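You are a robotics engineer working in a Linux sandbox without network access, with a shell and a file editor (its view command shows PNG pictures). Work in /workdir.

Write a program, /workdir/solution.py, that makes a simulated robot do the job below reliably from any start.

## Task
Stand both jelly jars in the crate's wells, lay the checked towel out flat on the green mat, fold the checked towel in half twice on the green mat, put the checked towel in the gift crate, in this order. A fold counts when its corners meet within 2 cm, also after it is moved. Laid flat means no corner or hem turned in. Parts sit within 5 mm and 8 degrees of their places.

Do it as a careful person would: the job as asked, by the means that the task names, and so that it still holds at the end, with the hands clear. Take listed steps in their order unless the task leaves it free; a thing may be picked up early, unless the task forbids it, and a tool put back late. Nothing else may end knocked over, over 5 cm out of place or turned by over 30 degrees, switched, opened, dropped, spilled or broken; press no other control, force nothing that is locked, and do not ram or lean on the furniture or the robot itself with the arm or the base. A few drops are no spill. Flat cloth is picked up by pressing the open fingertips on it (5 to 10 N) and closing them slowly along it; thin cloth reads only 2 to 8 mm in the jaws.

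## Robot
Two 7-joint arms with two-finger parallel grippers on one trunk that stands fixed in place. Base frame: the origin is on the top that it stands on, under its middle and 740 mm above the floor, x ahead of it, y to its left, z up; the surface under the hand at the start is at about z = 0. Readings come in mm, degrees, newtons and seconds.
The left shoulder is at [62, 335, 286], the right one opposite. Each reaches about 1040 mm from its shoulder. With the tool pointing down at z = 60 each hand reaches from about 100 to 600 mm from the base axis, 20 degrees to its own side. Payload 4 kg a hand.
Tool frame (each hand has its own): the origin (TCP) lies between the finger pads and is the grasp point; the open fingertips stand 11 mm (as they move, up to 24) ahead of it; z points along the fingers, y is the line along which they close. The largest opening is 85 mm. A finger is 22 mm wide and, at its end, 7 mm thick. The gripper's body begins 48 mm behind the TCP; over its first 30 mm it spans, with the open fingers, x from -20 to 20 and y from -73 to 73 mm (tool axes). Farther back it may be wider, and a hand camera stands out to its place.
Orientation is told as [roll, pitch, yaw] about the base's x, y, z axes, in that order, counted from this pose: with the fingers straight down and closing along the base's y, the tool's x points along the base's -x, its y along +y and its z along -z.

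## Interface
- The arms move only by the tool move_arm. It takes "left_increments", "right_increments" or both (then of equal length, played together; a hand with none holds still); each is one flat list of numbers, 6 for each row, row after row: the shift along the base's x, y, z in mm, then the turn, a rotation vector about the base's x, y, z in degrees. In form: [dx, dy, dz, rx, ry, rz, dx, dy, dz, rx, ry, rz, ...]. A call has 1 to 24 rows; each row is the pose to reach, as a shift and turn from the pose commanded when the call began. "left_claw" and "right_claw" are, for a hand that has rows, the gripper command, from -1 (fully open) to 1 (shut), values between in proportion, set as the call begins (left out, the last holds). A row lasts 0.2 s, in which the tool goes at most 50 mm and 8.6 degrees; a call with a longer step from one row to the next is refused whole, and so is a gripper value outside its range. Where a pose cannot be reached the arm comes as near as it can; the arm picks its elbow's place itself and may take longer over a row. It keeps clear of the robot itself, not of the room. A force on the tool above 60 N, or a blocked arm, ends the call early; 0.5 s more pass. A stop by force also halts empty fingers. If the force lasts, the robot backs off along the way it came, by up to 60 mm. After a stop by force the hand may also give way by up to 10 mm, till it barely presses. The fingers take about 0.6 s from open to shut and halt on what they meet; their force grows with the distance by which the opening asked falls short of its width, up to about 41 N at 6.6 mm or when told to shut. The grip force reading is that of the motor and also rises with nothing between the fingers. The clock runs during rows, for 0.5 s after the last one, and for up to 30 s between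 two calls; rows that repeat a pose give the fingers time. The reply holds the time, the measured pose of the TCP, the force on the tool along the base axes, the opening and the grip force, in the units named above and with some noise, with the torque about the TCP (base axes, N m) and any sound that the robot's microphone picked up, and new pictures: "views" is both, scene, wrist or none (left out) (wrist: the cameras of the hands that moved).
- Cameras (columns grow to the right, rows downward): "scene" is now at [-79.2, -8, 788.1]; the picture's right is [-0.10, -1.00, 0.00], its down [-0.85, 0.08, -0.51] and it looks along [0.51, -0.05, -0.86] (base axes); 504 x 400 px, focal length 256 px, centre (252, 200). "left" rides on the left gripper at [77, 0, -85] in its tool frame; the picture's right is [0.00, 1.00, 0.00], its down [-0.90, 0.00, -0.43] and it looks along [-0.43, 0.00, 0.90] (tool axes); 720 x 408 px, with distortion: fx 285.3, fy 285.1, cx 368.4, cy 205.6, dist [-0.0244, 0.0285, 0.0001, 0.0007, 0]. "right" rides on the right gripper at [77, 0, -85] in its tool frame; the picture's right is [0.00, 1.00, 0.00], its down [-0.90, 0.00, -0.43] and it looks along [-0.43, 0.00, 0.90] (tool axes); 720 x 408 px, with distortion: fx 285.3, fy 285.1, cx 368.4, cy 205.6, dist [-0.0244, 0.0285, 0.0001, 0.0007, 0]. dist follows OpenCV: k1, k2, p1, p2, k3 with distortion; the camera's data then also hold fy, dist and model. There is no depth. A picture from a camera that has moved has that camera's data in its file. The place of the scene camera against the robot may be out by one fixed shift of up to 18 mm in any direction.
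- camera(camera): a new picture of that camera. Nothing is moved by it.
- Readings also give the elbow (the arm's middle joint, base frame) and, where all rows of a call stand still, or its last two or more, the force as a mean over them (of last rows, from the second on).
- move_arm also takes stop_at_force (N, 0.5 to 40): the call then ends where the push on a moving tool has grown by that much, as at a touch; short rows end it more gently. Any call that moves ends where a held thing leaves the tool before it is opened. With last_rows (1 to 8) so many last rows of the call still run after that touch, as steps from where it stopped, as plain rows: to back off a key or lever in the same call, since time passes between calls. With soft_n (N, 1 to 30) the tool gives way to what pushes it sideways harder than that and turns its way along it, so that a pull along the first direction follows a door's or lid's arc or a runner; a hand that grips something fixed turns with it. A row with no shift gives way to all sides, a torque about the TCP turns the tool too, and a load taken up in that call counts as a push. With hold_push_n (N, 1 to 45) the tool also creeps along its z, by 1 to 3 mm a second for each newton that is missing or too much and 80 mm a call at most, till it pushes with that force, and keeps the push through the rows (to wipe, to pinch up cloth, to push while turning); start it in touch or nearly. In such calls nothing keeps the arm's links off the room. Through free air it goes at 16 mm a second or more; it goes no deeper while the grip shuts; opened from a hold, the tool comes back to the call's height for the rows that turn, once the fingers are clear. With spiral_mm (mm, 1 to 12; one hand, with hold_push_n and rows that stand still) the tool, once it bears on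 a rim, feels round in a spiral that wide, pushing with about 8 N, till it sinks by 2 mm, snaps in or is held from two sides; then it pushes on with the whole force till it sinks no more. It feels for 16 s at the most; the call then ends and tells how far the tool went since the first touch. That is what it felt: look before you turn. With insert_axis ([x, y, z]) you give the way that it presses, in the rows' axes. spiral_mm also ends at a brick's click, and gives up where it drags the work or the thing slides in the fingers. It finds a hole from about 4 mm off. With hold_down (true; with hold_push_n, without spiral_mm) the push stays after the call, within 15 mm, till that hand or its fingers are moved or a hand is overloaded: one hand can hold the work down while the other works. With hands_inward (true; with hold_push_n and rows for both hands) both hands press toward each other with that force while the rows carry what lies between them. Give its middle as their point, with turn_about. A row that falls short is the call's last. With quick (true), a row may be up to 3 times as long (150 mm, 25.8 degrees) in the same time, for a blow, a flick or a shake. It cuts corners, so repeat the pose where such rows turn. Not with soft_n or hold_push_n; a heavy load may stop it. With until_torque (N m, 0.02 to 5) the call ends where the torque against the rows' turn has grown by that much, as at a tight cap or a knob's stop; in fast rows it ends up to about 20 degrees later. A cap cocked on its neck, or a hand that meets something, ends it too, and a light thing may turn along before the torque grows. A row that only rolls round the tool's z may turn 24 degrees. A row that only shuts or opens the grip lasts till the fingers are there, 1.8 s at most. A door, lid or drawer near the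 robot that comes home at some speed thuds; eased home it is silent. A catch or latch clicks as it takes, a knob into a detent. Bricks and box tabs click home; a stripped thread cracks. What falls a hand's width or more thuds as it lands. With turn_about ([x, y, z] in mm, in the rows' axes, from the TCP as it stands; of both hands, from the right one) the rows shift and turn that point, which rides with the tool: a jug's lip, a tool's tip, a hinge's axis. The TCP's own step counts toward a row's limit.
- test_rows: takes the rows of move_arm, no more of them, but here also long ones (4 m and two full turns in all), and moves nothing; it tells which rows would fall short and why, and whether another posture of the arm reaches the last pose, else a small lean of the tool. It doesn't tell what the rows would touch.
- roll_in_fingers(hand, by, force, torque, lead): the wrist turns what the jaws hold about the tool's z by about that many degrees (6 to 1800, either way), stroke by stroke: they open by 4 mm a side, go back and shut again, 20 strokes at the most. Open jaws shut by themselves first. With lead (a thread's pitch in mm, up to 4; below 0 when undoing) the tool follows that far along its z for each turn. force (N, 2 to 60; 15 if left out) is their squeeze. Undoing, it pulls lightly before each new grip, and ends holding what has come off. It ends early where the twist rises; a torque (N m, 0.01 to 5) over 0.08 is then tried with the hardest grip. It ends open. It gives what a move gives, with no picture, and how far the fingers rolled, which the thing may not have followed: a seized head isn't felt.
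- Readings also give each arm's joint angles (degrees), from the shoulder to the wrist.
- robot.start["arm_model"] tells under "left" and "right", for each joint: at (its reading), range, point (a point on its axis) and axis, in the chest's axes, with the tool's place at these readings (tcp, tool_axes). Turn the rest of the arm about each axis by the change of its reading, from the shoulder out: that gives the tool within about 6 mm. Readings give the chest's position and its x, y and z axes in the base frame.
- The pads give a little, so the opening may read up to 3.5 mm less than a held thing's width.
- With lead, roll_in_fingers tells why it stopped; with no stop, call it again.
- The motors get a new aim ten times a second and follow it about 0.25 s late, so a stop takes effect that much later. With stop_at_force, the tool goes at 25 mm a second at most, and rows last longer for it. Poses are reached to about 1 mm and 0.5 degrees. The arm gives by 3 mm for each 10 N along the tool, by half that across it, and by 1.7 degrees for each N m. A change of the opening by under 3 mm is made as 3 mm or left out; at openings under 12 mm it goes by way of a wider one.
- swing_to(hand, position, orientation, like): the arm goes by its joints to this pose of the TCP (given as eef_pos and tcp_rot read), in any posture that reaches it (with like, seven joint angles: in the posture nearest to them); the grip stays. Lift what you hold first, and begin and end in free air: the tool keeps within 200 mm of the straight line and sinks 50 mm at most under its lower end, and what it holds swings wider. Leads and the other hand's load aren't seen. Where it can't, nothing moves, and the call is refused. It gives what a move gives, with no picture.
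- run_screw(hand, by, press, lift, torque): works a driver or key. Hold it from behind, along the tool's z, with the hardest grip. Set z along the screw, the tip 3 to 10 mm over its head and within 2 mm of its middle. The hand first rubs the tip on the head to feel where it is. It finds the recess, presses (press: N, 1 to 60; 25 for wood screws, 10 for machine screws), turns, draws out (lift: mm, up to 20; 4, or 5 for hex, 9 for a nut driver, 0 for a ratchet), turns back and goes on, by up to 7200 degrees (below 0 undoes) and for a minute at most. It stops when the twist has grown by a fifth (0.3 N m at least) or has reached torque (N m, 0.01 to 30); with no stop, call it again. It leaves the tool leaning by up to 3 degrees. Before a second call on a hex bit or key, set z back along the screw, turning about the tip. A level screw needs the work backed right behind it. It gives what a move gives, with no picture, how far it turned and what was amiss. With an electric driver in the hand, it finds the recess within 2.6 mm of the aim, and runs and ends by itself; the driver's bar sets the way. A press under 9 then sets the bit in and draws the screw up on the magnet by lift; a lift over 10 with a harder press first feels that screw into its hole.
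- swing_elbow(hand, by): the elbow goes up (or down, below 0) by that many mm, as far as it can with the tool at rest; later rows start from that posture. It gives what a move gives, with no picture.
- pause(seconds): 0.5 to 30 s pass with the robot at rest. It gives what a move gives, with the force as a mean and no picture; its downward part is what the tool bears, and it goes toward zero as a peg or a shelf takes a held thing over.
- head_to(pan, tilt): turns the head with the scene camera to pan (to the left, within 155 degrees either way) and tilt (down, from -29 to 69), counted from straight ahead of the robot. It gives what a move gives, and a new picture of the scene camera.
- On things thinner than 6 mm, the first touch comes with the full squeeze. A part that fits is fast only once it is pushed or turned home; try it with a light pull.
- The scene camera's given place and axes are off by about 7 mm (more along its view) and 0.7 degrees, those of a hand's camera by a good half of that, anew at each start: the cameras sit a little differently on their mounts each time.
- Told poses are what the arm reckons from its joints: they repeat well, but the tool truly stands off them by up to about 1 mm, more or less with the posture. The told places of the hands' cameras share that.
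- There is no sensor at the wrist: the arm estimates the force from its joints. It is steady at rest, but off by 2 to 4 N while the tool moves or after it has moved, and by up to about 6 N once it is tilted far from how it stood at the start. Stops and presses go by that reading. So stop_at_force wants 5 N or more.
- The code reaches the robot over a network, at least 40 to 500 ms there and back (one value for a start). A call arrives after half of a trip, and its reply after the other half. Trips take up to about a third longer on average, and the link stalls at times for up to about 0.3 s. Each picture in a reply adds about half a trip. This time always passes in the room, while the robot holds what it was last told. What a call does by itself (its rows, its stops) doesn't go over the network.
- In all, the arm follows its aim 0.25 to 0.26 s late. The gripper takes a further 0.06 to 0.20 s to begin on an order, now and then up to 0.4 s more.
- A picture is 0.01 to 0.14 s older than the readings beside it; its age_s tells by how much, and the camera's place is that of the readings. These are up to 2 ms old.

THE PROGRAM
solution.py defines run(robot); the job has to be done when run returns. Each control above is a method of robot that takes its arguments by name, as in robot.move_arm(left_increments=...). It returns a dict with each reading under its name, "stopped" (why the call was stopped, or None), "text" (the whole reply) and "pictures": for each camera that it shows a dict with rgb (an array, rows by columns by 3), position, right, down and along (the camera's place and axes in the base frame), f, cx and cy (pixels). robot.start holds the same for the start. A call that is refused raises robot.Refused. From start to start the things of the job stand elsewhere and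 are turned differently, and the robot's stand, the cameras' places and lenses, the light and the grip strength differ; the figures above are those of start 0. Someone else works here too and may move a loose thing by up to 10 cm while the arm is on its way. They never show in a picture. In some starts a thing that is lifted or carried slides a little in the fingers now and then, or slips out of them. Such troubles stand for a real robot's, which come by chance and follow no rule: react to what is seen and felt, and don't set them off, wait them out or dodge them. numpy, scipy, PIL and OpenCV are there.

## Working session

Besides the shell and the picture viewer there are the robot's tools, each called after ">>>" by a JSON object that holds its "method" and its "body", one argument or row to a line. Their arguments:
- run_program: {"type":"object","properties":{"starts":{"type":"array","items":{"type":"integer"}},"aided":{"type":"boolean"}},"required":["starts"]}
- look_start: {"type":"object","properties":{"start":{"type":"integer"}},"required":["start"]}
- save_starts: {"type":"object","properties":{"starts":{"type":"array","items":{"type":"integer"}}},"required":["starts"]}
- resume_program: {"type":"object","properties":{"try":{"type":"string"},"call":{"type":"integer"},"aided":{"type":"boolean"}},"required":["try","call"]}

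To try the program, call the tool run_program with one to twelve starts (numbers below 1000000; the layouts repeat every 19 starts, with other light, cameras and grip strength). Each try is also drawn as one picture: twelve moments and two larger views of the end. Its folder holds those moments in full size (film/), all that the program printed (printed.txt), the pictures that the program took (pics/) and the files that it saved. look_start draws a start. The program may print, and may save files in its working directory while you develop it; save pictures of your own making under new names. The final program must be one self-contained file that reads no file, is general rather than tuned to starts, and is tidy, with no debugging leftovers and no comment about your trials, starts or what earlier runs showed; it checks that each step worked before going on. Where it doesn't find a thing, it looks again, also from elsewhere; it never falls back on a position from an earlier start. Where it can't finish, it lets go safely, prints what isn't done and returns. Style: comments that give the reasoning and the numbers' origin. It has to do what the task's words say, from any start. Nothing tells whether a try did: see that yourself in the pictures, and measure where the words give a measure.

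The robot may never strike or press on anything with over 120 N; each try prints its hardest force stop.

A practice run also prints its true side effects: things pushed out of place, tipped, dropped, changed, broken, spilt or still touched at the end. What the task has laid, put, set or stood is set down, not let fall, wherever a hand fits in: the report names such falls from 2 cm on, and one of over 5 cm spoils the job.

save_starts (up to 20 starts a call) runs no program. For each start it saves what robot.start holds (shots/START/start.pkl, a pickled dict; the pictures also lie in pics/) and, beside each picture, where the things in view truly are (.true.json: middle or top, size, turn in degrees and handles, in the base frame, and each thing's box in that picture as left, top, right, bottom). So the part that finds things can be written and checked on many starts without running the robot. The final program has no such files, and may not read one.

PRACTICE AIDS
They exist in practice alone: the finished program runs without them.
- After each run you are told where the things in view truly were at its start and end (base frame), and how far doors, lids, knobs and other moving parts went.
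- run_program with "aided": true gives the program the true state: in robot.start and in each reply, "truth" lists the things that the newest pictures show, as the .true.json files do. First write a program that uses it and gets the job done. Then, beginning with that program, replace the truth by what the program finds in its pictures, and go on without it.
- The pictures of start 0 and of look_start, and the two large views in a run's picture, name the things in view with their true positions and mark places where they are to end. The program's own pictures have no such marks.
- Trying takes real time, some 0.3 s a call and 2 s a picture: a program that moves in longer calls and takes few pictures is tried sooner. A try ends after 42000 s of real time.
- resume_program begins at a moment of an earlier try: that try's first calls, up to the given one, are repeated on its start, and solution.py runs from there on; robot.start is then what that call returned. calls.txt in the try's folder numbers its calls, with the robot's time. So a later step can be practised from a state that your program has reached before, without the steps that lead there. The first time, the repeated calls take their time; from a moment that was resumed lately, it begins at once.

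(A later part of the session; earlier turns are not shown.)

```bash
cd /workdir; cat src/60_cloth.py
```

```text
# ---------------------------------------------------------------- handling the towel

class Grip:
    """A pinch: the fingers come down `opening` apart round `centre`, in line with
    `inward`. The outer finger does the travelling, so that the rest of the towel
    stays as it lies, and the pinch ends where the inner finger came down."""

    def __init__(self, centre, inward, opening, slide=None):
        self.centre, self.inward, self.opening = centre, unit(inward), opening
        self.slide = opening / 2 if slide is None else slide
        self.point = centre + self.inward * self.slide

    def yaws(self, hand, turn=0):
        """The yaws that close along this grip and leave the wrist room to turn."""
        yaws = wrapped(bearing(self.inward) + np.array([-90, 90]), 130 * SIDE[hand])
        return [yaw for yaw in yaws
                if all(-12 <= angle * SIDE[hand] <= 260 for angle in (yaw, yaw + turn))]


def corner_grip(corner, along, across, kind):
    a, c, angle, opening, slide = kind
    along, across = unit(along), unit(across)
    x, y = heading(angle)
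    return Grip(corner + a * along + c * across, x * along + y * across, opening, slide)


def tip_grip(tip, other):
    if tip.quality < 0.3:
        return Grip(tip.point + 30 * tip.inward, tip.inward, 40)
    along, across = sorted(tip.hems, key=lambda hem: -hem @ (other.point - tip.point))
    return corner_grip(tip.point + max(tip.gap - 5, 0) * tip.inward, along, across, V["grip"])


def touching(pose, by=0.0):
    """The pose with the fingers' lower edge `by` mm over the mat."""
    return shifted(pose, z=MAT.height + by + 11 * np.sin(np.radians(np.hypot(*pose[4:]))))


def near_hem(mat):
    """Where the near hem is to lie along the mat: far enough out for the right hand
    to work beside its own arm's foot, near enough for the far hem to be on the mat."""
    return max(-125.0, 122 - mat[0])


class Lay:
    """The plan for lifting the towel by two tips and laying it out on the mat."""

    def __init__(self, bench, towel, tips):
        self.mat = bench.mat
        left, right = tips["left"], tips["right"]
        self.grips = {"left": tip_grip(left, right), "right": tip_grip(right, left)}
        chord = self.grips["right"].point - self.grips["left"].point
        self.span = np.linalg.norm(chord)
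        self.turn = wrapped(self.mat[2] - 90 - bearing(chord))
        length = dist(left.point, right.point)
        corners = min(p.quality * (p.hem_towards(q) is not None) for p, q in ((left, right), (right, left)))
        self.widest = TOWEL_LONG + 40
        self.drop = 400.0
        for side, drop in ((TOWEL_LONG, TOWEL_SHORT), (TOWEL_SHORT, TOWEL_LONG)):
            if corners > 0.3 and abs(length - side) < 35:
                self.widest, self.drop = self.span + side - length + 20, drop
        if length > TOWEL_SHORT + 35:
            self.drop = TOWEL_SHORT
        # Laid with the body trailing on the side where it lay, the held corners end
        # the same way up as they were pinched, and unfold when the fingers open.
        middle = (left.point + right.point) / 2
        behind = (towel.plan.xy[towel.mask].mean(0) - middle) @ left_of(chord) < 0
        self.way = 1 if behind and max(left.quality, right.quality) > 0.3 else -1
        self.inset = np.mean([abs((self.grips[h].point - tips[h].point) @ left_of(unit(chord)))
                              for h in HANDS])

    def options(self):
        """Pairs of pinch poses, the least awkward first."""
        options = []
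        for yaws in itertools.product(*(self.grips[hand].yaws(hand, self.turn) for hand in HANDS)):
            poses = {hand: level_pose(hand, self.grips[hand].centre, 0, yaw)
                     for hand, yaw in zip(HANDS, yaws)}
            self.yaws = {hand: yaw + self.turn for hand, yaw in zip(HANDS, yaws)}
            ends = self.ends(max(self.span, self.widest - 80))
            every = [*poses.values(), *ends.values()]
            if all(pose is not None for pose in every):
                cost = sum(np.hypot(*pose[4:]) + 0.1 * abs(abs(pose[3]) - 120) for pose in every)
                options.append((cost + 0.5 * abs(self.turn), self, poses))
        return options

    def held(self, x, z, span):
        """The hands' poses with the towel held across the mat, x from its middle."""
        middle = min(FOLD_MIDDLE + 30 * (span < 300), 215 - span / 2)
        return {hand: hand_pose(placed(self.mat, (x, middle + SIDE[hand] * span / 2)), z, self.yaws[hand])
                for hand in HANDS}

    def stations(self):
        """Where along the mat the hands set out and where they end."""
        if self.way < 0:
            return 260.0, near_hem(self.mat) + self.inset
        return max(-150.0, 135 - self.mat[0]), near_hem(self.mat) + self.drop - self.inset

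    def lifting(self, poses):
        """Up, then over to the start, turning as one rigid pair."""
        goal = self.held(self.stations()[0], self.drop + 15, self.span)
        start, end = (np.mean([pair[hand][:2] for hand in HANDS], 0) for pair in (poses, goal))
        paths = {}
        for hand, pose in poses.items():
            paths[hand] = [shifted(pose, z=60)]
            for part in (0.25, 0.5, 0.75, 1):
                pivot = np.r_[start + part * (end - start), part * self.turn]
                paths[hand].append(hand_pose(
                    placed(pivot, pose[:2] - start), 60 + np.sin(part * np.pi / 2) * (goal[hand][2] - 60),
                    pose[3] + part * self.turn, pose[4:] * (1 - part)))
        return paths

    def ends(self, span):
        return {hand: level_pose(hand, pose[:2], 0, pose[3])
                for hand, pose in self.held(self.stations()[1], 0, span).items()}

    def laying(self, span):
        """A shallow first leg sweeps the bottom hem back as it lands, then 45 degrees
        down lay the cloth without slack."""
        start, end = self.stations()
        paths = {}
        for hand, last in self.ends(span).items():
            if last is None:
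                raise Setback("the end of the lay is out of reach")
            legs = ((start, self.drop + 15), (start + 0.28 * (end - start), self.drop - 65),
                    (end - self.way * 25, 32))
            paths[hand] = [self.held(x, z, span)[hand] for x, z in legs]
            paths[hand][-1][4:] = last[4:]
            paths[hand] += [shifted(touching(last, 20), self.way * 6 * heading(self.mat[2])),
                            touching(last, 5)]
        return paths


class Cloth:
    """Spreads, folds and stows the towel."""

    def __init__(self, bench):
        self.bench, self.arms = bench, bench.arms

    def holds(self, hands):
        return all(self.arms.width(hand) > 0.6 for hand in hands)

    def pinch(self, grips, poses):
        """Press the open fingertips on the cloth, close them, and lift a little."""
        arms = self.arms
        arms.move(arms.over({hand: shifted(pose, z=70) for hand, pose in poses.items()}),
                  {hand: grip.opening for hand, grip in grips.items()}, views=DEV_VIEWS)
        missing = list(grips)
        for deeper in (0, 10):
            arms.move({hand: [shifted(touching(poses[hand], 5), deeper * grips[hand].inward)]
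                       for hand in missing}, {hand: grips[hand].opening for hand in missing}, step=35)
            arms.move({hand: [arms.pose(hand)] * 4 + [shifted(arms.pose(hand), grips[hand].slide * grips[hand].inward)]
                       for hand in missing}, step=10, hold_push_n=PRESS, views=DEV_VIEWS)
            arms.move(dict.fromkeys(missing, []), dict.fromkeys(missing, 0), rest=3, hold_push_n=PRESS, views=DEV_VIEWS)
            arms.move({hand: [shifted(arms.pose(hand), z=28)] for hand in missing}, step=15)
            missing = [hand for hand in grips if not self.holds([hand])]
            if not missing:
                return
        raise Setback("the fingers shut on nothing")

    def smooth_out(self, grips, turn):
        """Undo a pinch the way it was made: press down and open along the cloth."""
        arms = self.arms
        arms.move(dict.fromkeys(grips, []), rest=3, hold_push_n=PRESS - 2, views=DEV_VIEWS)
        arms.move({hand: [shifted(arms.pose(hand), placed(np.array([0, 0, turn]), -grip.slide * grip.inward))]
                   for hand, grip in grips.items()},
                  {hand: grip.opening + 6 for hand, grip in grips.items()}, step=10, rest=2,
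                  hold_push_n=PRESS - 2, views=DEV_VIEWS)
        arms.move({hand: [shifted(arms.pose(hand), z=60)] for hand in grips}, step=30, views=DEV_VIEWS)

    def choose_lay(self, towel):
        for score, a, b in ranked_pairs(towel)[:10]:
            options = [option for pair in ((a, b), (b, a))
                       for option in Lay(self.bench, towel, dict(zip(HANDS, pair))).options()]
            for cost, lay, poses in sorted(options, key=lambda option: option[0])[:3]:
                if not all(map(self.bench.clear_of_crate, poses.values())):
                    continue
                lay.yaws = {hand: pose[3] + lay.turn for hand, pose in poses.items()}
                pinched = {hand: shifted(pose, lay.grips[hand].point - pose[:2]) for hand, pose in poses.items()}
                legs = (self.arms.over(poses), lay.lifting(pinched), lay.laying(max(lay.span, lay.widest - 80)))
                ok = self.arms.can_follow({hand: sum((leg[hand] for leg in legs), []) for hand in HANDS})
                note("option", round(score), a.point, a.quality, b.point, b.quality, "turn", round(lay.turn), "way", lay.way,
                     "drop", lay.drop, poses, ok)
                if ok:
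                    return lay, poses
        return None, None

    def lay_out(self, towel):
        """Lift the towel by the best two tips, pull it taut and lay it out. Returns
        points round the place where it should now lie."""
        arms = self.arms
        lay, poses = self.choose_lay(towel)
        if lay is None:
            return self.drag_to_mat(towel)
        self.pinch(lay.grips, poses)
        now = {hand: arms.pose(hand) for hand in HANDS}
        lay.span = dist(now["left"][:2], now["right"][:2])
        arms.move(lay.lifting(now))
        span = lay.span
        if self.holds(HANDS):
            apart = unit(arms.pose("left")[:2] - arms.pose("right")[:2]) * max(lay.widest - span, 4) / 2
            arms.move({hand: [shifted(arms.pose(hand), SIDE[hand] * apart)] for hand in HANDS},
                      step=5, stop_at_force=TAUT, views=DEV_SCENE)
            span = dist(arms.pose("left")[:2], arms.pose("right")[:2]) - 5
        note("span", lay.span, span, lay.widest)
        if span > TOWEL_SHORT + 20:
            lay.drop = min(lay.drop, TOWEL_SHORT)
        arms.move(lay.laying(span), step=35)
        self.smooth_out(lay.grips, lay.turn)
        near = near_hem(lay.mat)
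        return placed(lay.mat, [(x, y) for x in (near - 35, near + lay.drop + 20) for y in (-250, 260)])

    def drag_to_mat(self, towel):
        """Where two hands cannot get at the towel, one draws it over the mat."""
        arms, bench = self.arms, self.bench
        goal = placed(bench.mat, (-60, 0))
        for tip in sorted(towel.tips(), key=lambda tip: dist(tip.point, goal) - 300 * tip.quality):
            grip = Grip(tip.point + 30 * tip.inward, tip.inward, 40)
            for hand in HANDS[::-1]:
                for yaw in grip.yaws(hand):
                    pose = level_pose(hand, grip.centre, 0, yaw)
                    if pose is None or not bench.clear_of_crate(pose):
                        continue
                    way = [shifted(pose, z=200), hand_pose(placed(bench.mat, (220, 0)), 380, yaw),
                           hand_pose(goal, 25, yaw)]
                    other, = set(HANDS) - {hand}
                    arms.move(arms.over({other: bench.parked(other)}))
                    if arms.can_follow({hand: arms.over({hand: pose})[hand] + way}):
                        self.pinch({hand: grip}, {hand: pose})
                        arms.move({hand: way})
                        arms.move({hand: []}, {hand: 50}, rest=2)
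                        return placed(bench.mat, [(x, y) for x in (-110, 340) for y in (-150, 150)])
        raise Setback("no part of the towel is in reach")

    def misfit(self, towel, size):
        """How far the outline is from a rectangle of this size that lies along the
        mat's sides: the worst error of a side, and the most that a corner lacks."""
        corners = towel.quad()
        sides = dist(corners, np.roll(corners, -1, 0))
        lacking = [dist(towel.line, corner).min() for corner in corners]
        note("quad", corners.round().tolist(), "sides", sides, "lacking", np.array(lacking),
             "area", round(towel.area / size[0] / size[1], 3))
        return np.abs(sides - np.tile(size, 2)).max(), max(lacking)

    def lies_flat(self, towel):
        sides, corner = self.misfit(towel, (TOWEL_SHORT, TOWEL_LONG))
        on_mat = (np.abs(local_to(self.bench.mat, towel.quad())) < MAT.size / 2 - 3).all()
        return sides < 12 and corner < 10 and on_mat and towel.area > 0.955 * TOWEL_LONG * TOWEL_SHORT

    def spread(self, expected):
        for _ in range(V["lays"]):
            towel = self.bench.look_at_towel(expected)
            note("towel", towel)
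            if self.lies_flat(towel):
                return towel
            try:
                expected = self.lay_out(towel)
            except Setback as setback:
                print("Trying the towel again:", setback)
                self.let_go()
                expected = towel.line
        raise Setback("the towel does not lie flat")

    def let_go(self):
        """Lower whatever cloth is held, open, and rise."""
        arms = self.arms
        holding = [hand for hand in HANDS if 0.6 < arms.width(hand) < 15]
        if holding:
            arms.move({hand: [shifted(arms.pose(hand), z=min(arms.pose(hand)[2], 55))] for hand in holding})
            arms.move(dict.fromkeys(holding, []), dict.fromkeys(holding, 45), rest=2)
        arms.move({hand: [shifted(arms.pose(hand), z=max(arms.pose(hand)[2], TRAVEL))] for hand in HANDS})

    def turn_over(self, grips, goals, radius, spins):
        """Pinch an edge and carry it over to the goals on an arc lower than the
        cloth is long, so that the half below is not pulled along."""
        arms, bench = self.arms, self.bench
        options = []
        for yaws in itertools.product(*(grip.yaws(hand, spins[hand]) for hand, grip in grips.items())):
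            poses = {hand: level_pose(hand, grips[hand].centre, 0, yaw) for hand, yaw in zip(grips, yaws)}
            ends = {hand: level_pose(hand, goals[hand], 0, yaw + spins[hand]) for hand, yaw in zip(grips, yaws)}
            every = [*poses.values(), *ends.values()]
            if all(pose is not None and bench.clear_of_crate(pose) for pose in every):
                cost = sum(np.hypot(*pose[4:]) + 0.1 * abs(abs(pose[3]) - 120) for pose in every)
                options.append((cost, len(options), poses, ends))

        def arc(hand):
            start = shifted(poses[hand], grips[hand].point - poses[hand][:2])
            legs = ((0.05, 30), (0.42, 0.85 * radius), (0.58, 0.85 * radius), (0.97, 35))
            return [shifted(start + part * (ends[hand] - start), z=z) for part, z in legs] + [
                touching(ends[hand], V["release z"])]

        for _, _, poses, ends in sorted(options):
            if arms.can_follow({hand: arms.over(poses)[hand] + arc(hand) for hand in grips}):
                break
        else:
            raise Setback("the fold is out of reach")
        self.pinch(grips, poses)
        arms.move({hand: arc(hand) for hand in grips}, step=30, views=DEV_VIEWS)
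        held = self.holds(grips)
        if V["release"] == "press":
            arms.move(dict.fromkeys(grips, []), rest=3, hold_push_n=PRESS - 3, views=DEV_VIEWS)
            wide = V["release w"]
            arms.move({hand: [shifted(arms.pose(hand), placed(np.array([0, 0, spins[hand]]), wide / 2 * grip.inward))]
                       for hand, grip in grips.items()}, dict.fromkeys(grips, wide), step=10, rest=2,
                      hold_push_n=PRESS - 3, views=DEV_VIEWS)
        else:
            wide = V["release w"]
            arms.move({hand: [shifted(arms.pose(hand), placed(np.array([0, 0, spins[hand]]), wide / 2 * grip.inward))]
                       for hand, grip in grips.items()}, dict.fromkeys(grips, wide), step=10, rest=2, views=DEV_VIEWS)
        arms.move({hand: [shifted(arms.pose(hand), z=70)] for hand in grips}, step=30, views=DEV_VIEWS)
        if not held:
            raise Setback("the towel slipped from the fingers")

    def fold_lengthwise(self, towel):
        near_right, far_right, far_left, near_left = towel.quad()
        grips, goals = {}, {}
        for hand, corner, twin, opposite, facing in (
                ("left", near_left, near_right, far_left, far_right),
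                ("right", near_right, near_left, far_right, far_left)):
            along, across = unit(twin - corner), unit(opposite - corner)
            grips[hand] = corner_grip(corner, along, across, V["fold grip"])
            a, c = (grips[hand].point - corner) @ np.array([along, across]).T
            goals[hand] = opposite + a * unit(facing - opposite) - (c - V["over"]) * across
        self.turn_over(grips, goals, TOWEL_SHORT / 2 - c, {hand: SIDE[hand] * V["spin"] for hand in HANDS})
        towel = self.bench.look_at_towel(self.around([(near_right + far_right) / 2, far_right, far_left,
                                                      (near_left + far_left) / 2]), 5.0)
        note("towel", towel)
        sides, corner = self.misfit(towel, (TOWEL_SHORT / 2, TOWEL_LONG))
        if sides > V["fold slack"] or corner > V["fold slack"]:
            raise Setback("the first fold is askew")
        return towel

    def around(self, corners):
        return corners + 45 * unit(corners - np.mean(corners, 0))

    def fold_across(self, towel):
        near_right, far_right, far_left, near_left = towel.quad()
        along, across = unit(near_right - far_right), unit(far_left - far_right)
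        grip = corner_grip(far_right, along, across, V["second grip"])
        a, c = (grip.point - far_right) @ np.array([along, across]).T
        goal = far_left + a * unit(near_left - far_left) - (c - V["second over"]) * across
        self.arms.move(self.arms.over({"left": self.bench.parked("left")}))
        self.turn_over({"right": grip}, {"right": goal}, TOWEL_LONG / 2 - c, {"right": 0})
        towel = self.bench.look_at_towel(self.around([(near_right + near_left) / 2, (far_right + far_left) / 2,
                                                      far_left, near_left]), 8.0)
        note("towel", towel)
        sides, corner = self.misfit(towel, (TOWEL_SHORT / 2, TOWEL_LONG / 2))
        if sides > V["fold slack"] or corner > V["fold slack"]:
            raise Setback("the second fold is askew")
        return towel

    def stow(self, towel):
        """Take all four layers at their open end and draw them into the crate's bay."""
        arms, bench = self.arms, self.bench
        near_right, far_right, far_left, near_left = towel.quad()
        along, across = unit(near_left - far_left), unit(far_right - far_left)
        grip = corner_grip(far_left, along, across, V["stow grip"])
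        a, c = (grip.point - far_left) @ np.array([along, across]).T
        length = TOWEL_LONG / 2 - c
        views = bench.look({"left": camera_pose(bench.crate[:2] + (30, 20), 380, 90, 20),
                            "right": bench.parked("right")})
        bench.find(CRATE, [views["left"]], "left")
        turn = wrapped(bench.crate[2] - bearing(across))
        end_x = BAY_MIDDLE[0] - TOWEL_LONG / 4 + c
        y = BAY_MIDDLE[1] + a - TOWEL_SHORT / 4
        for hand, yaw in [(hand, yaw) for hand in HANDS for yaw in grip.yaws(hand, turn)]:
            pose = level_pose(hand, grip.centre, 0, yaw)
            end = level_pose(hand, placed(bench.crate, (end_x, y)), 0, yaw + turn)
            if pose is None or end is None:
                continue
            high = length + JAR_HEIGHT + 5
            way = [shifted(pose, 20 * across, z=60), shifted(pose, 90 * across, z=high),
                   hand_pose(placed(bench.crate, (end_x + 130, y)), high, yaw + turn),
                   hand_pose(placed(bench.crate, (end_x + length + 5, y)), length + 30, yaw + turn),
                   hand_pose(placed(bench.crate, (end_x + length - 35, y)), length - 25, yaw + turn),
                   shifted(end, 18 * heading(bench.crate[2]), z=45), touching(end, 12)]
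            if hand == "right":
                arms.move(arms.over({"left": shifted(bench.parked("left"), (0, 330))}))
            if arms.can_follow({hand: arms.over({hand: pose})[hand] + way}):
                break
        else:
            raise Setback("the crate is out of reach")
        self.pinch({hand: grip}, {hand: pose})
        arms.move({hand: way[:4]}, step=35, views=DEV_SCENE)
        arms.move({hand: way[4:]}, step=25, rest=0)
        held = self.holds([hand])
        self.smooth_out({hand: grip}, turn)
        arms.move(arms.over({"right": bench.parked("right")}))
        view = bench.look({"left": camera_pose(bench.crate[:2] + (0, 40), 380, 90, 20)})["left"]
        towel = Towel(view, bench.crate[:2], 10.0)
        note("towel", towel)
        if towel.area:
            self.misfit(towel, (TOWEL_LONG / 2, TOWEL_SHORT / 2))
        if not held:
            raise Setback("the towel slipped from the fingers")
```

```bash
cd /workdir; cat dev/hook.py dev/x8.py dev/x9.py dev/s7.py dev/kin.py
```

```text
# ================================================================ development only
import builtins, json, time, traceback
np.set_printoptions(precision=1, suppress=True, linewidth=250)
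_LOG = open("log.txt", "w")
_S = {"n": 0, "truth": {}, "sum": [], "t": 0, "k": 0}
def _log(*a): builtins.print(*a, file=_LOG, flush=True)
def print(*a):
    _log("PRINT", *a); _S["sum"].append(" ".join(map(str, a))[:110])
def _truth_line():
    t = _S["truth"].get("checked towel")
    if not t: return ""
    c = np.array(t["own_corners"], float); d = dist(c[:, None], c)
    return f"open {t['lies_open']} top {t['top_z']} own {c.astype(int).tolist()} d03 {d[0,3]:.0f} d12 {d[1,2]:.0f} d01 {d[0,1]:.0f} d23 {d[2,3]:.0f} dmax {d.max():.0f}"
def note(*a):
    if a[0] == "towel":
        t = a[1]; tr = _S["truth"].get("checked towel", {}); _S["k"] += 1
        im = draw(t, tr.get("own_corners", []))
        cv2.putText(im, f"{_S['n']} a{t.area/436/297:.2f} {tr.get('lies_open','')}", (100, 130), 0, .6, (0, 255, 255), 2)
        cv2.imwrite(f"t{_S['k']:02d}_{_S['n']:03d}.png", im)
        _log("TOWEL", _S["n"], f"area {t.area/436/297:.2f}", _truth_line())
        c = np.array(tr.get("own_corners", np.zeros((4, 3))), float); d = dist(c[:, None], c)
        _S["sum"].append(f"{t.area/436/297:.2f}" + (f"[{d[0,3]:.0f},{d[1,2]:.0f},{d[0,1]:.0f},{d[2,3]:.0f}]" if d[0, 3] + d[1, 2] < 150 and tr and _S["k"] > 1 else ""))
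    else: _log("NOTE", *a)
class _Proxy:
    def __init__(s, robot):
        s.r, s.start, s.Refused = robot, robot.start, robot.Refused; s.arms = Arms(s); s.keep(robot.start)
    def keep(s, st):
        for t in st.get("truth") or []: _S["truth"][t["name"]] = t
    def __getattr__(s, name):
        def call(**k):
            import sys
            f = sys._getframe(1); names = []
            while f and len(names) < 4:
                names.append(f.f_code.co_name); f = f.f_back
            tag = ".".join([n for n in names if n not in ("move", "can_follow", "call", "run", "_run")][:2][::-1])
            st = getattr(s.r, name)(**k); _S["n"] += 1
            if name == "test_rows":
                _log(_S["n"], "test", st["text"][:260]); return st
            s.keep(st)
            if "time" in st: s.arms.reading = st; _S["t"] = st["time"]
            opts = {a: (round(float(b), 2) if isinstance(b, float) else b) for a, b in k.items() if "increments" not in a and a != "views"}
            _log(_S["n"], tag, "t", _S["t"], opts or "", "STOP " + st["stopped"][:60] if st.get("stopped") else "",
                 *[f"{h[0]}:{s.arms.pose(h)} F{st[h+'_contact_force']} w{st[h+'_grip_width']} q{np.array(st[h+'_joint angles'])[[0,1,2,4,6]].astype(int)}" for h in HANDS if h + "_increments" in k])
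            for c, p in (st.get("pictures") or {}).items():
                cv2.imwrite(f"p{_S['n']:03d}_{tag.split('.')[-1]}_{c}.png", np.asarray(p["rgb"])[..., ::-1])
                json.dump({"cam": {a: np.array(b).tolist() for a, b in p.items() if a != "rgb"}, "truth": st.get("truth")},
                          open(f"p{_S['n']:03d}_{tag.split('.')[-1]}_{c}.json", "w"))
            if st.get("pictures") and st.get("truth") and any(w in tag for w in ("turn_over", "smooth_out", "stow", "fold")): _log("      ", _truth_line())
            return st
        return call
STARTS={(569,264):0,(537,324):1,(558,366):2,(414,348):3,(558,291):4,(276,435):5,(602,305):6,(473,343):7,(602,107):8,(477,364):9,(503,331):10,(503,233):11,(502,411):12,(398,402):13,(352,363):14,(379,381):15,(236,285):16,(469,362):16,(262,369):17,(502,362):18}
def which(robot):
    for t in robot.start.get('truth') or []:
        if 'jar' in t['name'] and tuple(int(v) for v in t['centre'][:2]) in STARTS: return STARTS[tuple(int(v) for v in t['centre'][:2])]
_run = run
def run(robot):
    t0 = time.time()
    try:
        setup(which(robot))
        _run(_Proxy(robot))
    except Exception:
        _log(traceback.format_exc()); _S["sum"].append(traceback.format_exc()[-400:])
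    builtins.print(" | ".join(_S["sum"]), f"| sim {_S['t']:.0f}s wall {time.time()-t0:.0f}s")
def resumed(mat, crate, left, right):
    def survey(self):
        self.boxes.update({MAT: np.array(mat), CRATE: np.array(crate)})
        self.mounts.update(left=np.array(left), right=np.array(right))
    Bench.survey = survey
    Jars.stand_both = lambda self: None
NOMINAL = {"left": [45, 40, 60, 95, -35, 80, 100], "right": [-45, 40, -70, 95, 35, 80, 100]}
def tidy(self, hand):
    r = self.reading
    self.reading = self.robot.swing_to(hand=hand, position=list(r[hand + "_eef_pos"]), orientation=list(r[hand + "_tcp_rot"]), like=NOMINAL[hand])
    note("tidy", self.reading[hand + "_joint angles"], self.reading[hand + "_elbow"], self.reading["time"])
Arms.tidy = tidy

def pinch2(self, grips, poses, press=7):
    arms = self.arms
    arms.move(arms.over({hand: shifted(pose, z=70) for hand, pose in poses.items()}), {hand: grip.opening for hand, grip in grips.items()})
    arms.move({hand: [touching(poses[hand], V.get("start z", 5))] for hand in grips}, step=35)
    arms.move(dict.fromkeys(grips, []), rest=3, hold_push_n=press, views=DEV_VIEWS)
    g = next(iter(grips.values()))
    count = int(np.ceil((g.opening - 14) / V.get("close step", 12)))
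    for part in list(np.linspace(0, 1 - 14 / g.opening, count + 1)[1:]) * bool(g.slide) + [1]:
        arms.move({hand: [shifted(arms.pose(hand), grip.centre + part * grip.slide * grip.inward - arms.pose(hand)[:2])] for hand, grip in grips.items()},
                  {hand: grip.opening * (1 - part) for hand, grip in grips.items()}, rest=1 + 2 * (part == 1), hold_push_n=press, views=DEV_VIEWS)
    arms.move({hand: [shifted(arms.pose(hand), z=28)] for hand in grips}, step=15)
    if not self.holds(grips): raise Setback("the fingers shut on nothing")

def middle_fold(self, grips, yaws, drop, way, ends, press=7):
    arms = self.arms
    poses = {hand: level_pose(hand, grip.centre, 0, yaws[hand]) for hand, grip in grips.items()}
    pinch2(self, grips, poses, press)
    run = 1.25 * drop
    def at(hand, back, z): return hand_pose(ends[hand] - back * way, z, yaws[hand])
    arms.move({hand: [shifted(poses[hand], z=drop + 15), at(hand, run, drop + 15)] for hand in grips}, step=30, views="both")
    arms.move({hand: [at(hand, 0.65 * run, drop - 45), at(hand, 22, 30), at(hand, 0, V.get("end z", 12))] for hand in grips}, step=25, views="both")
    arms.move({hand: [shifted(arms.pose(hand), 8 * way)] for hand in grips}, dict.fromkeys(grips, 36), rest=1, views=DEV_VIEWS)
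    arms.move({hand: [shifted(arms.pose(hand), z=70)] for hand in grips}, step=30)

def fold1(self, towel):
    self.arms.tidy("right")
    nr, fr, fl, nl = towel.quad()
    l, r = (nl + fl) / 2, (nr + fr) / 2
    across = unit(l - r); way = -left_of(across)
    grips = {"left": Grip(l - V["inset"] * across, way, V["open1"], 0), "right": Grip(r + V["inset"] * across, way, V["open1"], 0)}
    half = dist(l, r) / 2 - V["inset"]
    mat = self.bench.mat
    ends = {hand: placed(mat, (150, 8 + SIDE[hand] * half)) for hand in HANDS}
    middle_fold(self, grips, {hand: bearing(way) + 90 * SIDE[hand] for hand in HANDS}, TOWEL_SHORT / 2 - V["open1"] / 2, heading(mat[2]), ends)
    towel = self.bench.look_at_towel(placed(mat, [(x, y) for x in (-20, 195) for y in (-245, 260)]), 5.0)
    note("towel", towel); self.misfit(towel, (TOWEL_SHORT / 2, TOWEL_LONG))
    return towel

def fold2(self, towel):
    nr, fr, fl, nl = corners = towel.quad()
    along = unit(nl + fl - nr - fr); out = -left_of(along)
    grip = Grip(corners.mean(0) + V["off2"] * out, along, V["open2"], 0)
    mat = self.bench.mat
    sign = V["way2"]
    middle_fold(self, {"right": grip}, {"right": wrapped(bearing(out) + V["yaw2"], -130)}, TOWEL_LONG / 2 - V["open2"] / 2, sign * along, {"right": grip.centre + sign * 130 * along}, V["press2"])
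    towel = self.bench.look_at_towel(self.around(np.array([corners.mean(0) + x * out + sign * y * along for x in (-75, 75) for y in (-80, 150)])), 8.0)
    note("towel", towel); self.misfit(towel, (TOWEL_SHORT / 2, TOWEL_LONG / 2))
    return towel
Cloth.fold_lengthwise, Cloth.fold_across = fold1, fold2

def common():
    global DEV_VIEWS, DEV_SCENE
    DEV_VIEWS, DEV_SCENE = "wrist", "both"
    resumed([285, -219.8, .1], [306, 185, .1], [2.3, 2.8, 5.6, .3, .2, .4], [-.3, -.5, 4.7, -.1, -.5, .5])
    spread = Cloth.spread
    Cloth.spread = lambda self, expected: spread(self, placed(self.bench.mat, [(x, y) for x in (-140, 200) for y in (-250, 260)]))

def fold2b(self, towel):
    arms = self.arms
    nr, fr, fl, nl = corners = towel.quad()
    along = unit(nl + fl - nr - fr); out = -left_of(along)
    w = V["open2"]; c = w - V["outside"]
    start, goal = nr + V["a2"] * unit(fr - nr), nl + V["a2"] * unit(fl - nl)
    grip = Grip(start + (c - w / 2) * along, along, w)
    yaw = wrapped(bearing(out) + V["yaw2"], -130)
    pose = level_pose("right", grip.centre, 0, yaw)
    pose[4:] -= V["tilt2"] * along
    pinch2(self, {"right": grip}, {"right": pose}, V["press2"])
    a = shifted(pose, grip.point - pose[:2]); b = hand_pose(goal - (c - V["over2"]) * along, 0, yaw, V["lean2"] * along)
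    radius = dist(start, goal) / 2 - c
    legs = ((0.05, 35), (0.3, 0.72 * radius), (0.5, 0.85 * radius))
    arms.move({"right": [shifted(a + part * (b - a), z=z) for part, z in legs]}, step=30, views="both")
    own = _S["truth"]["checked towel"]["own_corners"]
    if sorted(c[2] for c in own)[2] < 80: raise Setback("one layer only")
    legs = ((0.7, 0.75 * radius), (0.97, 40), (1, V["end z2"]))
    arms.move({"right": [shifted(a + part * (b - a), z=z) for part, z in legs]}, step=25, views="both")
    here = arms.pose("right"); wide = V["release w2"]
    closing = tool_frame(here)[1][:, 1]; closing *= np.sign(closing[:2] @ along)
    arms.move({"right": [shifted(here, wide / 2 * closing[:2], z=here[2] - min(closing[2], 0) * wide / 2)]}, {"right": wide}, step=12, rest=2, views="wrist")
    here = arms.pose("right"); up = -tool_frame(here)[1][:, 2]
    arms.move({"right": [shifted(here, 60 * up[:2], z=here[2] + 60 * up[2])]}, step=20, views="wrist")
    towel = self.bench.look_at_towel(self.around(np.array([(nr + nl) / 2, (fr + fl) / 2, fl, nl])), 8.0)
    note("towel", towel); self.misfit(towel, (TOWEL_SHORT / 2, TOWEL_LONG / 2))
    if towel.area > 0.275 * 436 * 297: raise Setback("askew")
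    return towel

def stow2(self, towel):
    arms, bench = self.arms, self.bench
    nr, fr, fl, nl = corners = towel.quad()
    along = unit(nl + fl - nr - fr); out = -left_of(along)
    w = V["open3"]; c = w - V["outside3"]
    grip = Grip(nr + V["a3"] * unit(fr - nr) + (c - w / 2) * along, along, w)
    side = V["a3"] - dist(nr, fr) / 2
    yaw = wrapped(bearing(out), -130); turn = wrapped(bench.crate[2] - bearing(along))
    pose = level_pose("right", grip.centre, 0, yaw)
    pose[4:] -= V["tilt3"] * along
    arms.move(arms.over({"left": hand_pose((330, 620), 260, 90)}))
    pinch2(self, {"right": grip}, {"right": pose}, V["press3"])
    drop = TOWEL_LONG / 2 - c
    def at(x, z): return hand_pose(placed(bench.crate, (x, -side)), z, yaw + turn)
    far, near = BAY_MIDDLE[0] + BAY_SIZE[0] / 2, BAY_MIDDLE[0] - BAY_SIZE[0] / 2
    end = near + 14 + c - 8
    arms.move({"right": [shifted(pose, (c + 20) * along, z=70), shifted(pose, 130 * along, z=drop + 70)]}, step=30, views="both")
    arms.move({"right": [at(far - 50, drop + 70), at(far - 8, drop + 50)]}, step=35, views="both")
    arms.move({"right": [at(far - 8, drop + 15), at(far - 70, drop - 35), at(end + 18, 38), at(end, 18)]}, step=22, views="both")
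    arms.move({"right": [shifted(arms.pose("right"), (-6, 0))]}, {"right": 34}, rest=1, views="wrist")
    arms.move({"right": [shifted(arms.pose("right"), z=120)]}, step=30)
    view = bench.look({"right": camera_pose(bench.crate[:2] + (-20, -10), 340, -90, 20)})["right"]
    towel = Towel(view, bench.crate[:2], 10.0)
    note("towel", towel); self.misfit(towel, (TOWEL_LONG / 2, TOWEL_SHORT / 2))

def after_fold1():
    def spread(self, expected):
        towel = self.bench.look_at_towel(placed(self.bench.mat, [(x, y) for x in (-20, 195) for y in (-245, 260)]), 5.0)
        note("towel", towel); return towel
    Cloth.spread = spread; Cloth.fold_lengthwise = lambda self, towel: towel
def tilted(hand, xy, yaw, tilt, prefer=0):
    for lean in sorted(range(-24, 46), key=lambda v: abs(v - prefer)):
        pose = hand_pose(xy, 0, yaw, lean * heading(yaw) + tilt)
        if in_reach(hand, pose): return pose

def check(self, name, paths):
    if not self.arms.can_follow(paths): raise Setback(name + " out of reach")

def foldB1(self, towel):
    arms, mat = self.arms, self.bench.mat
    if abs(arms.reading["right_joint angles"][0]) > 110: arms.tidy("right")
    nr, fr, fl, nl = towel.quad()
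    near, far = (nr + nl) / 2, (fr + fl) / 2
    out = unit(far - near); way = left_of(out); w = V["open1"]
    grips = {"left": Grip(near + V["inset"] * out, way, w, 0), "right": Grip(far - V["inset"] * out, way, w, 0)}
    yaws = {"left": bearing(out) + 180, "right": bearing(out) - 180}
    poses = {hand: tilted(hand, grips[hand].centre, yaws[hand], 0, -V["lean1"]) for hand in HANDS}
    drop = TOWEL_LONG / 2 - w / 2; run = 1.3 * drop
    half = dist(near, far) / 2 - V["inset"]
    def at(hand, back, z): return hand_pose(placed(mat, (25 - SIDE[hand] * half, 218 - back)), z, mat[2] + 180 * SIDE[hand], poses[hand][4:])
    up = {hand: [shifted(poses[hand], z=drop + 15), at(hand, run, drop + 15)] for hand in HANDS}
    down = {hand: [at(hand, 0.68 * run, drop - 45), at(hand, 22, 30), at(hand, 0, 12)] for hand in HANDS}
    check(self, "fold 1", {hand: arms.over(poses)[hand] + up[hand] + down[hand] for hand in HANDS})
    pinch2(self, grips, poses)
    arms.move(up, step=30, views="both"); arms.move(down, step=25, views="both")
    arms.move({hand: [shifted(arms.pose(hand), 8 * way)] for hand in grips}, dict.fromkeys(grips, 36), rest=1)
    arms.move({hand: [shifted(arms.pose(hand), z=70)] for hand in grips}, step=30)
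    return lookB1(self)

def lookB1(self):
    arms, mat = self.arms, self.bench.mat
    arms.move(arms.over({"left": self.bench.parked("left")}))
    towel = self.bench.look_at_towel(placed(mat, [(x, y) for x in (-150, 200) for y in (0, 275)]), 5.0)
    note("towel", towel); self.misfit(towel, (TOWEL_SHORT, TOWEL_LONG / 2))
    return towel

def edge_grips(a, b, inward, w, outside, insets):
    along = unit(b - a); c = w - outside
    return {"right": Grip(a + insets[0] * along + (c - w / 2) * inward, inward, w),
            "left": Grip(b - insets[1] * along + (c - w / 2) * inward, inward, w)}, c

def release(self, grips, direction, wide):
    arms = self.arms
    if V.get("release press"):
        arms.move(dict.fromkeys(grips, []), rest=3, hold_push_n=V["release press"])
    arms.move({hand: [shifted(arms.pose(hand), wide / 2 * direction)] for hand in grips}, dict.fromkeys(grips, wide), step=12, rest=2, views="wrist")
    arms.move({hand: [shifted(arms.pose(hand), z=75)] for hand in grips}, step=25)

def foldB2(self, towel):
    arms, mat = self.arms, self.bench.mat
    nr, fr, fl, nl = towel.quad()
    out = -left_of(unit(fl - fr))
    grips, c = edge_grips(fr, fl, -out, V["open2"], V["outside"], V["insets2"])
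    yaws = {"left": bearing(out) + 270, "right": bearing(out) - 90}
    poses = {hand: tilted(hand, grips[hand].centre, yaws[hand], V["tilt2"] * out) for hand in HANDS}
    L = TOWEL_SHORT - c; R = TOWEL_SHORT / 2 - c
    def at(hand, x, z): return hand_pose(grips[hand].point + (c + x) * out, z, yaws[hand], poses[hand][4:] - V["tilt2"] * out)
    # x is counted from where the free edge is to lie
    up = {hand: [at(hand, -c - 10, 60), at(hand, -60, L + 12), at(hand, 55, L + 12)] for hand in HANDS}
    down = {hand: [at(hand, -20, L - 55), at(hand, -L + 60, 105), at(hand, -L + V["taut2"], 60)] for hand in HANDS}
    back = {hand: [at(hand, -TOWEL_SHORT / 2 - 0.4 * R, 0.85 * R), at(hand, -TOWEL_SHORT / 2 + 0.3 * R, 0.85 * R), at(hand, -c - 8, 35), at(hand, -c + V["over2"], V["end z2"])] for hand in HANDS}
    check(self, "fold 2", {hand: arms.over(poses)[hand] + up[hand] + down[hand] + back[hand] for hand in HANDS})
    pinch2(self, grips, poses, V["press2"])
    arms.move(up, step=30, views="both")
    own = _S["truth"]["checked towel"]["own_corners"]
    if sorted(c[2] for c in own)[2] < 150: raise Setback("one layer only")
    arms.move(down, step=28, views="both"); arms.move(back, step=25, views="both")
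    release(self, grips, out, V["release w2"])
    return lookB2(self)

def lookB2(self):
    arms, mat = self.arms, self.bench.mat
    arms.move(arms.over({"left": self.bench.parked("left")}))
    towel = self.bench.look_at_towel(placed(mat, [(x, y) for x in (-10, 200) for y in (0, 275)]), 8.0)
    note("towel", towel); self.misfit(towel, (TOWEL_SHORT / 2, TOWEL_LONG / 2))
    return towel

def stowB(self, towel):
    arms, bench = self.arms, self.bench
    nr, fr, fl, nl = towel.quad()
    out = -left_of(unit(nl - nr))
    grips, c = edge_grips(nr, nl, out, V["open3"], V["outside3"], V["insets3"])
    yaws = {"left": bearing(out) + 270, "right": bearing(out) - 90}
    poses = {hand: tilted(hand, grips[hand].centre, yaws[hand], -V["tilt3"] * out) for hand in HANDS}
    drop = TOWEL_SHORT / 2 - c
    turn = wrapped(bench.crate[2] - 90 - bearing(out))
    span = dist(grips["left"].point, grips["right"].point)
    xs = {"right": BAY_MIDDLE[0] - 118 + V["insets3"][0]}; xs["left"] = xs["right"] + span
    def at(hand, y, z): return hand_pose(placed(bench.crate, (xs[hand], y)), z, yaws[hand] + turn)
    start = np.mean([grips[h].point for h in HANDS], 0); goal = placed(bench.crate, (xs["right"] + span / 2, -190))
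    def turning(hand, part): return hand_pose(placed(np.r_[start + part * (goal - start), part * turn], grips[hand].point - start), drop + 30, yaws[hand] + part * turn)
    up = {hand: [shifted(poses[hand], (c / 2 + 10) * out, z=60)] + [turning(hand, p) for p in (0, .25, .5, .75, 1)] for hand in HANDS}
    end = TOWEL_SHORT / 4 - c + V["end y3"]
    down = {hand: [at(hand, -100, drop + V["wall z"]), at(hand, end - 0.75 * drop, drop - 8), at(hand, end - 18, 50), at(hand, end, 20)] for hand in HANDS}
    check(self, "stow", {hand: arms.over(poses)[hand] + up[hand] + down[hand] for hand in HANDS})
    pinch2(self, grips, poses, V["press3"])
    arms.move(up, step=30, views="both")
    arms.move({h: p[:2] for h, p in down.items()}, step=22, views="both"); arms.move({h: p[2:] for h, p in down.items()}, step=22, views="both")
    release(self, grips, left_of(heading(bench.crate[2])), V["release w3"])
    arms.move(arms.over({"right": bench.parked("right")}))
    view = bench.look({"left": camera_pose(bench.crate[:2] + (-20, 20), 340, 180, 20)})["left"]
    towel = Towel(view, bench.crate[:2], 10.0)
    note("towel", towel); self.misfit(towel, (TOWEL_LONG / 2, TOWEL_SHORT / 2))
Cloth.fold_lengthwise, Cloth.fold_across, Cloth.stow = foldB1, foldB2, stowB
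def setup(k):
    common()
    V.update({"inset": 25, "open1": 56, "lean1": 0,
              "open2": 48, "outside": 5, "insets2": (30, 25), "press2": 9, "tilt2": 4, "taut2": 17, "over2": 0, "end z2": 14, "release w2": 56,
              "open3": 44, "outside3": 6, "insets3": (25, 30), "press3": 8, "tilt3": 6, "end y3": 10, "wall z": 15, "release w3": 40})
import pickle, numpy as np
from scipy.spatial.transform import Rotation as Rot
s=pickle.load(open('/workdir/shots/0/start.pkl','rb')); AM=s['arm_model']; CH=np.array([0,0,285.7])
def fk(h,q):
    m=AM[h]; R=np.eye(3); t=np.zeros(3); pts=[]; axs=[]
    for p,a,q0,qi in zip(m['point'],m['axis'],m['at'],q):
        p=np.array(p)+CH; a=np.array(a)/np.linalg.norm(a)
        pts.append(R@p+t); axs.append(R@a)
        Q=Rot.from_rotvec(a*np.radians(qi-q0)).as_matrix()
        t=R@(p-Q@p)+t; R=R@Q
    return R@(np.array(m['tcp'])+CH)+t, R@np.array(m['tool_axes']).T, np.array(pts), np.array(axs)
def ik(h,p,R,q,it=60):
    q=np.array(q,float); lo,hi=np.array(AM[h]['range']).T
    for _ in range(it):
        P,Q,pts,axs=fk(h,q)
        e=np.r_[p-P,200*Rot.from_matrix(R@Q.T).as_rotvec()]
        if np.linalg.norm(e)<0.3: break
        J=np.vstack([np.cross(axs,P-pts).T,200*axs.T])
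        free=np.ones(7,bool)
        for k in range(3):
            Jf=J*free
            dq=Jf.T@np.linalg.solve(Jf@Jf.T+25*np.eye(6),e)
            bad=((q>=hi-1e-6)&(dq>0))|((q<=lo+1e-6)&(dq<0))
            if not bad.any(): break
            free&=~bad
        dq=np.degrees(dq); dq*=min(1,10/max(1e-9,np.abs(dq).max()))
        q=np.clip(q+dq,lo,hi)
    return q,np.linalg.norm(e)
if __name__=='__main__':
    for h,q in(('left',[6.2,18.3,-18.6,87.0,-4.6,98.6,155.1]),('right',[-78.4,17.8,-136.7,78.0,48.3,85.2,132.4]),('right',[-25.3,64.5,-67.2,106.7,69.5,62.6,168.7])):
        P,Q,pts,_=fk(h,q); print(P.round(1),pts.round(0).tolist(), np.linalg.norm(np.diff(pts,axis=0),axis=1).round(0))
```

```bash
cd /workdir; tail -8 runs/015_start5/calls.txt; cut -c1-330 runs/015_start5/log.txt | tail -32
```

```text
115 289.9 s move_arm
116 291.1 s move_arm
117 292.1 s move_arm
118 295.7 s move_arm
119 295.8 s test_rows
120 300.2 s move_arm
121 300.7 s test_rows
122 301.5 s move_arm
1 test every row is in reach
2 look_at_towel.look t 255.8 {'right_claw': -1.0, 'left_claw': -1.0}  l:[420.3 200.4 259.9  90.2   0.1  -0.1] F[0.2, -0.4, -0.5] w85.2 q[53 13 43 -9 81] r:[ 461.8 -214.5  298.9    0.2   26.3    0.5] F[-2.8, -0.5, 3.3] w85.2 q[162 -50 106  30 135]
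TOWEL 2 area 0.97 open 0.98 top 15.0 own [[174, -423, 5], [456, -417, 3], [461, 10, 13], [183, 3, 3]] d03 426 d12 427 d01 282 d23 278 dmax 520
NOTE quad [[165.0, -424.0], [460.0, -418.0], [467.0, 14.0], [176.0, 14.0]] sides [294.6 432.1 291.4 437.6] lacking [6.8 4.  5.4 7.5] area 0.975
3 foldB1.tidy t 265.9 {'hand': 'right', 'position': [472.0, -214.3, 319.5], 'orientation': [-0.4, 26.3, 0.1], 'like': [-45, 40, -70, 95, 35, 80, 100]} 
NOTE tidy [-11.2, 46.6, -58.6, 57.7, 22.6, 114.0, 141.3] [355.1, -396.9, 579.0] 265.9
4 test every row is in reach
5 foldB1.pinch2 t 271.9 {'left_claw': -0.32, 'right_claw': -0.32}  l:[ 220.7 -158.3  153.7  170.1   -0.1   -0.3] F[0.1, 0.8, -0.4] w56.5 q[ 98  40  47 -30 -37] r:[ 441.4 -203.9  158.4 -158.5    2.7    0.1] F[-1.8, -0.3, 1.6] w56.5 q[  4  24 -18   7  -4]
6 foldB1.pinch2 t 273.5 {'left_claw': -0.32, 'right_claw': -0.32}  l:[ 195.6 -204.9   69.2  180.7    0.    -0.2] F[-1.4, 0.5, 1.2] w56.5 q[ 99  51  45 -38 -48] r:[ 438.  -202.3   69.5 -179.4    0.    -0.1] F[-1.7, 0.8, 0.2] w56.5 q[ 10  30 -10   8 -26]
7 foldB1.pinch2 t 274.7   l:[ 195.  -203.9    7.2  180.8    0.    -0.2] F[-1.4, 1.7, 0.7] w56.5 q[ 98  55  41 -41 -46] r:[ 439.2 -201.9    7.2 -179.4    0.    -0.1] F[-1.3, -0.5, 1.3] w56.5 q[ 12  38  -8  10 -28]
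8 foldB1.pinch2 t 276.1 {'hold_push_n': 7}  l:[ 195.2 -204.2    0.1  180.7    0.    -0.1] F[-1.9, 0.4, 3.8] w56.5 q[ 98  56  41 -41 -45] r:[ 439.3 -202.     0.5 -179.4   -0.1   -0.1] F[-0.4, -0.2, 2.4] w56.5 q[ 12  38  -7  10 -28]
       open 0.98 top 15.0 own [[174, -423, 5], [456, -417, 3], [461, 10, 13], [183, 3, 3]] d03 426 d12 427 d01 282 d23 278 dmax 520
9 foldB1.pinch2 t 282.5 {'hold_push_n': 7, 'left_claw': 1.0, 'right_claw': 1.0}  l:[ 196.  -205.8    4.4  180.6    0.1    0.3] F[-0.8, 1.7, 6.9] w2.8 q[ 97  55  41 -41 -45] r:[ 439.6 -202.6    4.2 -179.5   -0.3    0.1] F[-2.0, -1.7, 8.0] w2.5 q[ 13  38  -7  10 -28]
       open 0.9 top 22.0 own [[169, -402, 8], [462, -399, 3], [467, -10, 13], [183, -19, 3]] d03 383 d12 389 d01 293 d23 284 dmax 492
10 foldB1.pinch2 t 283.6   l:[ 195.8 -203.8   23.3  180.5    0.2    0.2] F[0.4, -0.1, -2.3] w2.5 q[ 98  54  41 -40 -46] r:[ 437.9 -202.8   24.3 -179.5   -0.1    0.1] F[-1.4, -0.6, -0.5] w2.5 q[ 12  35  -8  10 -27]
11 foldB1 t 286.0   l:[ 188.4 -249.9  205.8  180.1    0.    -0.4] F[-1.8, 0.9, -0.2] w2.5 q[ 97  47  47 -32 -58] r:[ 431.3 -248.3  205.3 -180.1   -0.    -0. ] F[-1.9, 0.7, -0.1] w2.5 q[  3  15 -10   3 -15]
       open 0.08 top 222.0 own [[165, -270, 6], [448, -266, 6], [449, -243, 6], [174, -251, 13]] d03 22 d12 23 d01 283 d23 275 dmax 285
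12 foldB1 t 289.9   l:[188.2  -1.4  11.6 180.   -0.4   0.3] F[0.7, -0.6, -0.2] w2.8 q[ 95  37  36 -45 -23] r:[ 431.8   -1.2   11.1 -179.5    0.1    0.2] F[-1.4, -1.9, 2.0] w2.5 q[ 36  45  -8   9 -48]
       open 0.5 top 28.0 own [[163, -199, 16], [453, -200, 3], [463, -195, 3], [169, -197, 10]] d03 9 d12 11 d01 290 d23 294 dmax 300
13 foldB1 t 291.1 {'left_claw': 0.15, 'right_claw': 0.15}  l:[187.4   6.2  12.  180.   -0.4   0.4] F[0.7, 0.0, -0.5] w36.8 q[ 94  37  36 -45 -22] r:[ 431.5    7.    11.7 -179.5    0.1    0.1] F[-1.3, -1.8, 0.8] w36.5 q[ 37  45  -8   8 -49]
14 foldB1 t 292.1   l:[187.5   6.3  69.3 180.   -0.4   0.4] F[0.3, 2.4, -1.3] w36.8 q[102  30  45 -34 -32] r:[ 431.2    6.5   70.  -179.5   -0.     0.1] F[-1.7, 2.4, 0.0] w36.5 q[ 35  40 -10   9 -49]
15 foldB1.lookB1 t 295.7   l:[420.7 200.5 260.6  90.1  -0.2  -0.1] F[-0.9, -0.4, -0.4] w36.8 q[ 57  14  47 -10  82]
16 test every row is in reach
17 look_at_towel.look t 300.2 {'right_claw': -1.0, 'left_claw': -1.0}  l:[419.8 199.8 259.9  90.2  -0.2  -0.1] F[0.2, 0.1, -0.3] w84.8 q[ 57  14  47 -10  82] r:[ 310.  -205.1  217.4  -90.1    0.2  -26.1] F[0.0, 0.1, -0.6] w85.2 q[-80  14 -86 -14  93]
TOWEL 17 area 0.51 open 0.52 top 16.0 own [[163, -199, 16], [453, -200, 3], [463, -195, 3], [169, -198, 10]] d03 9 d12 11 d01 290 d23 294 dmax 300
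NOTE quad [[156.0, -205.0], [463.0, -202.0], [457.0, 21.0], [165.0, 18.0]] sides [307.  222.8 292.  224. ] lacking [7.4 7.6 1.7 1.3] area 1.02
18 test left hand would fall short: row 11, 12 (row 11: joint 6, 7 at its end (1 is at the shoulder); short by 84.0 mm and 0.0 degrees; another posture of the arm reaches the last pose)
PRINT Not done: fold 2 out of reach
19 let_go t 301.5   l:[419.8 199.9 259.9  90.2  -0.2  -0.1] F[0.1, 0.2, -0.1] w84.8 q[ 57  14  47 -10  82] r:[ 310.2 -205.2  217.3  -90.2    0.2  -26.1] F[0.1, 0.1, -0.5] w85.2 q[-80  14 -86 -14  93]
```

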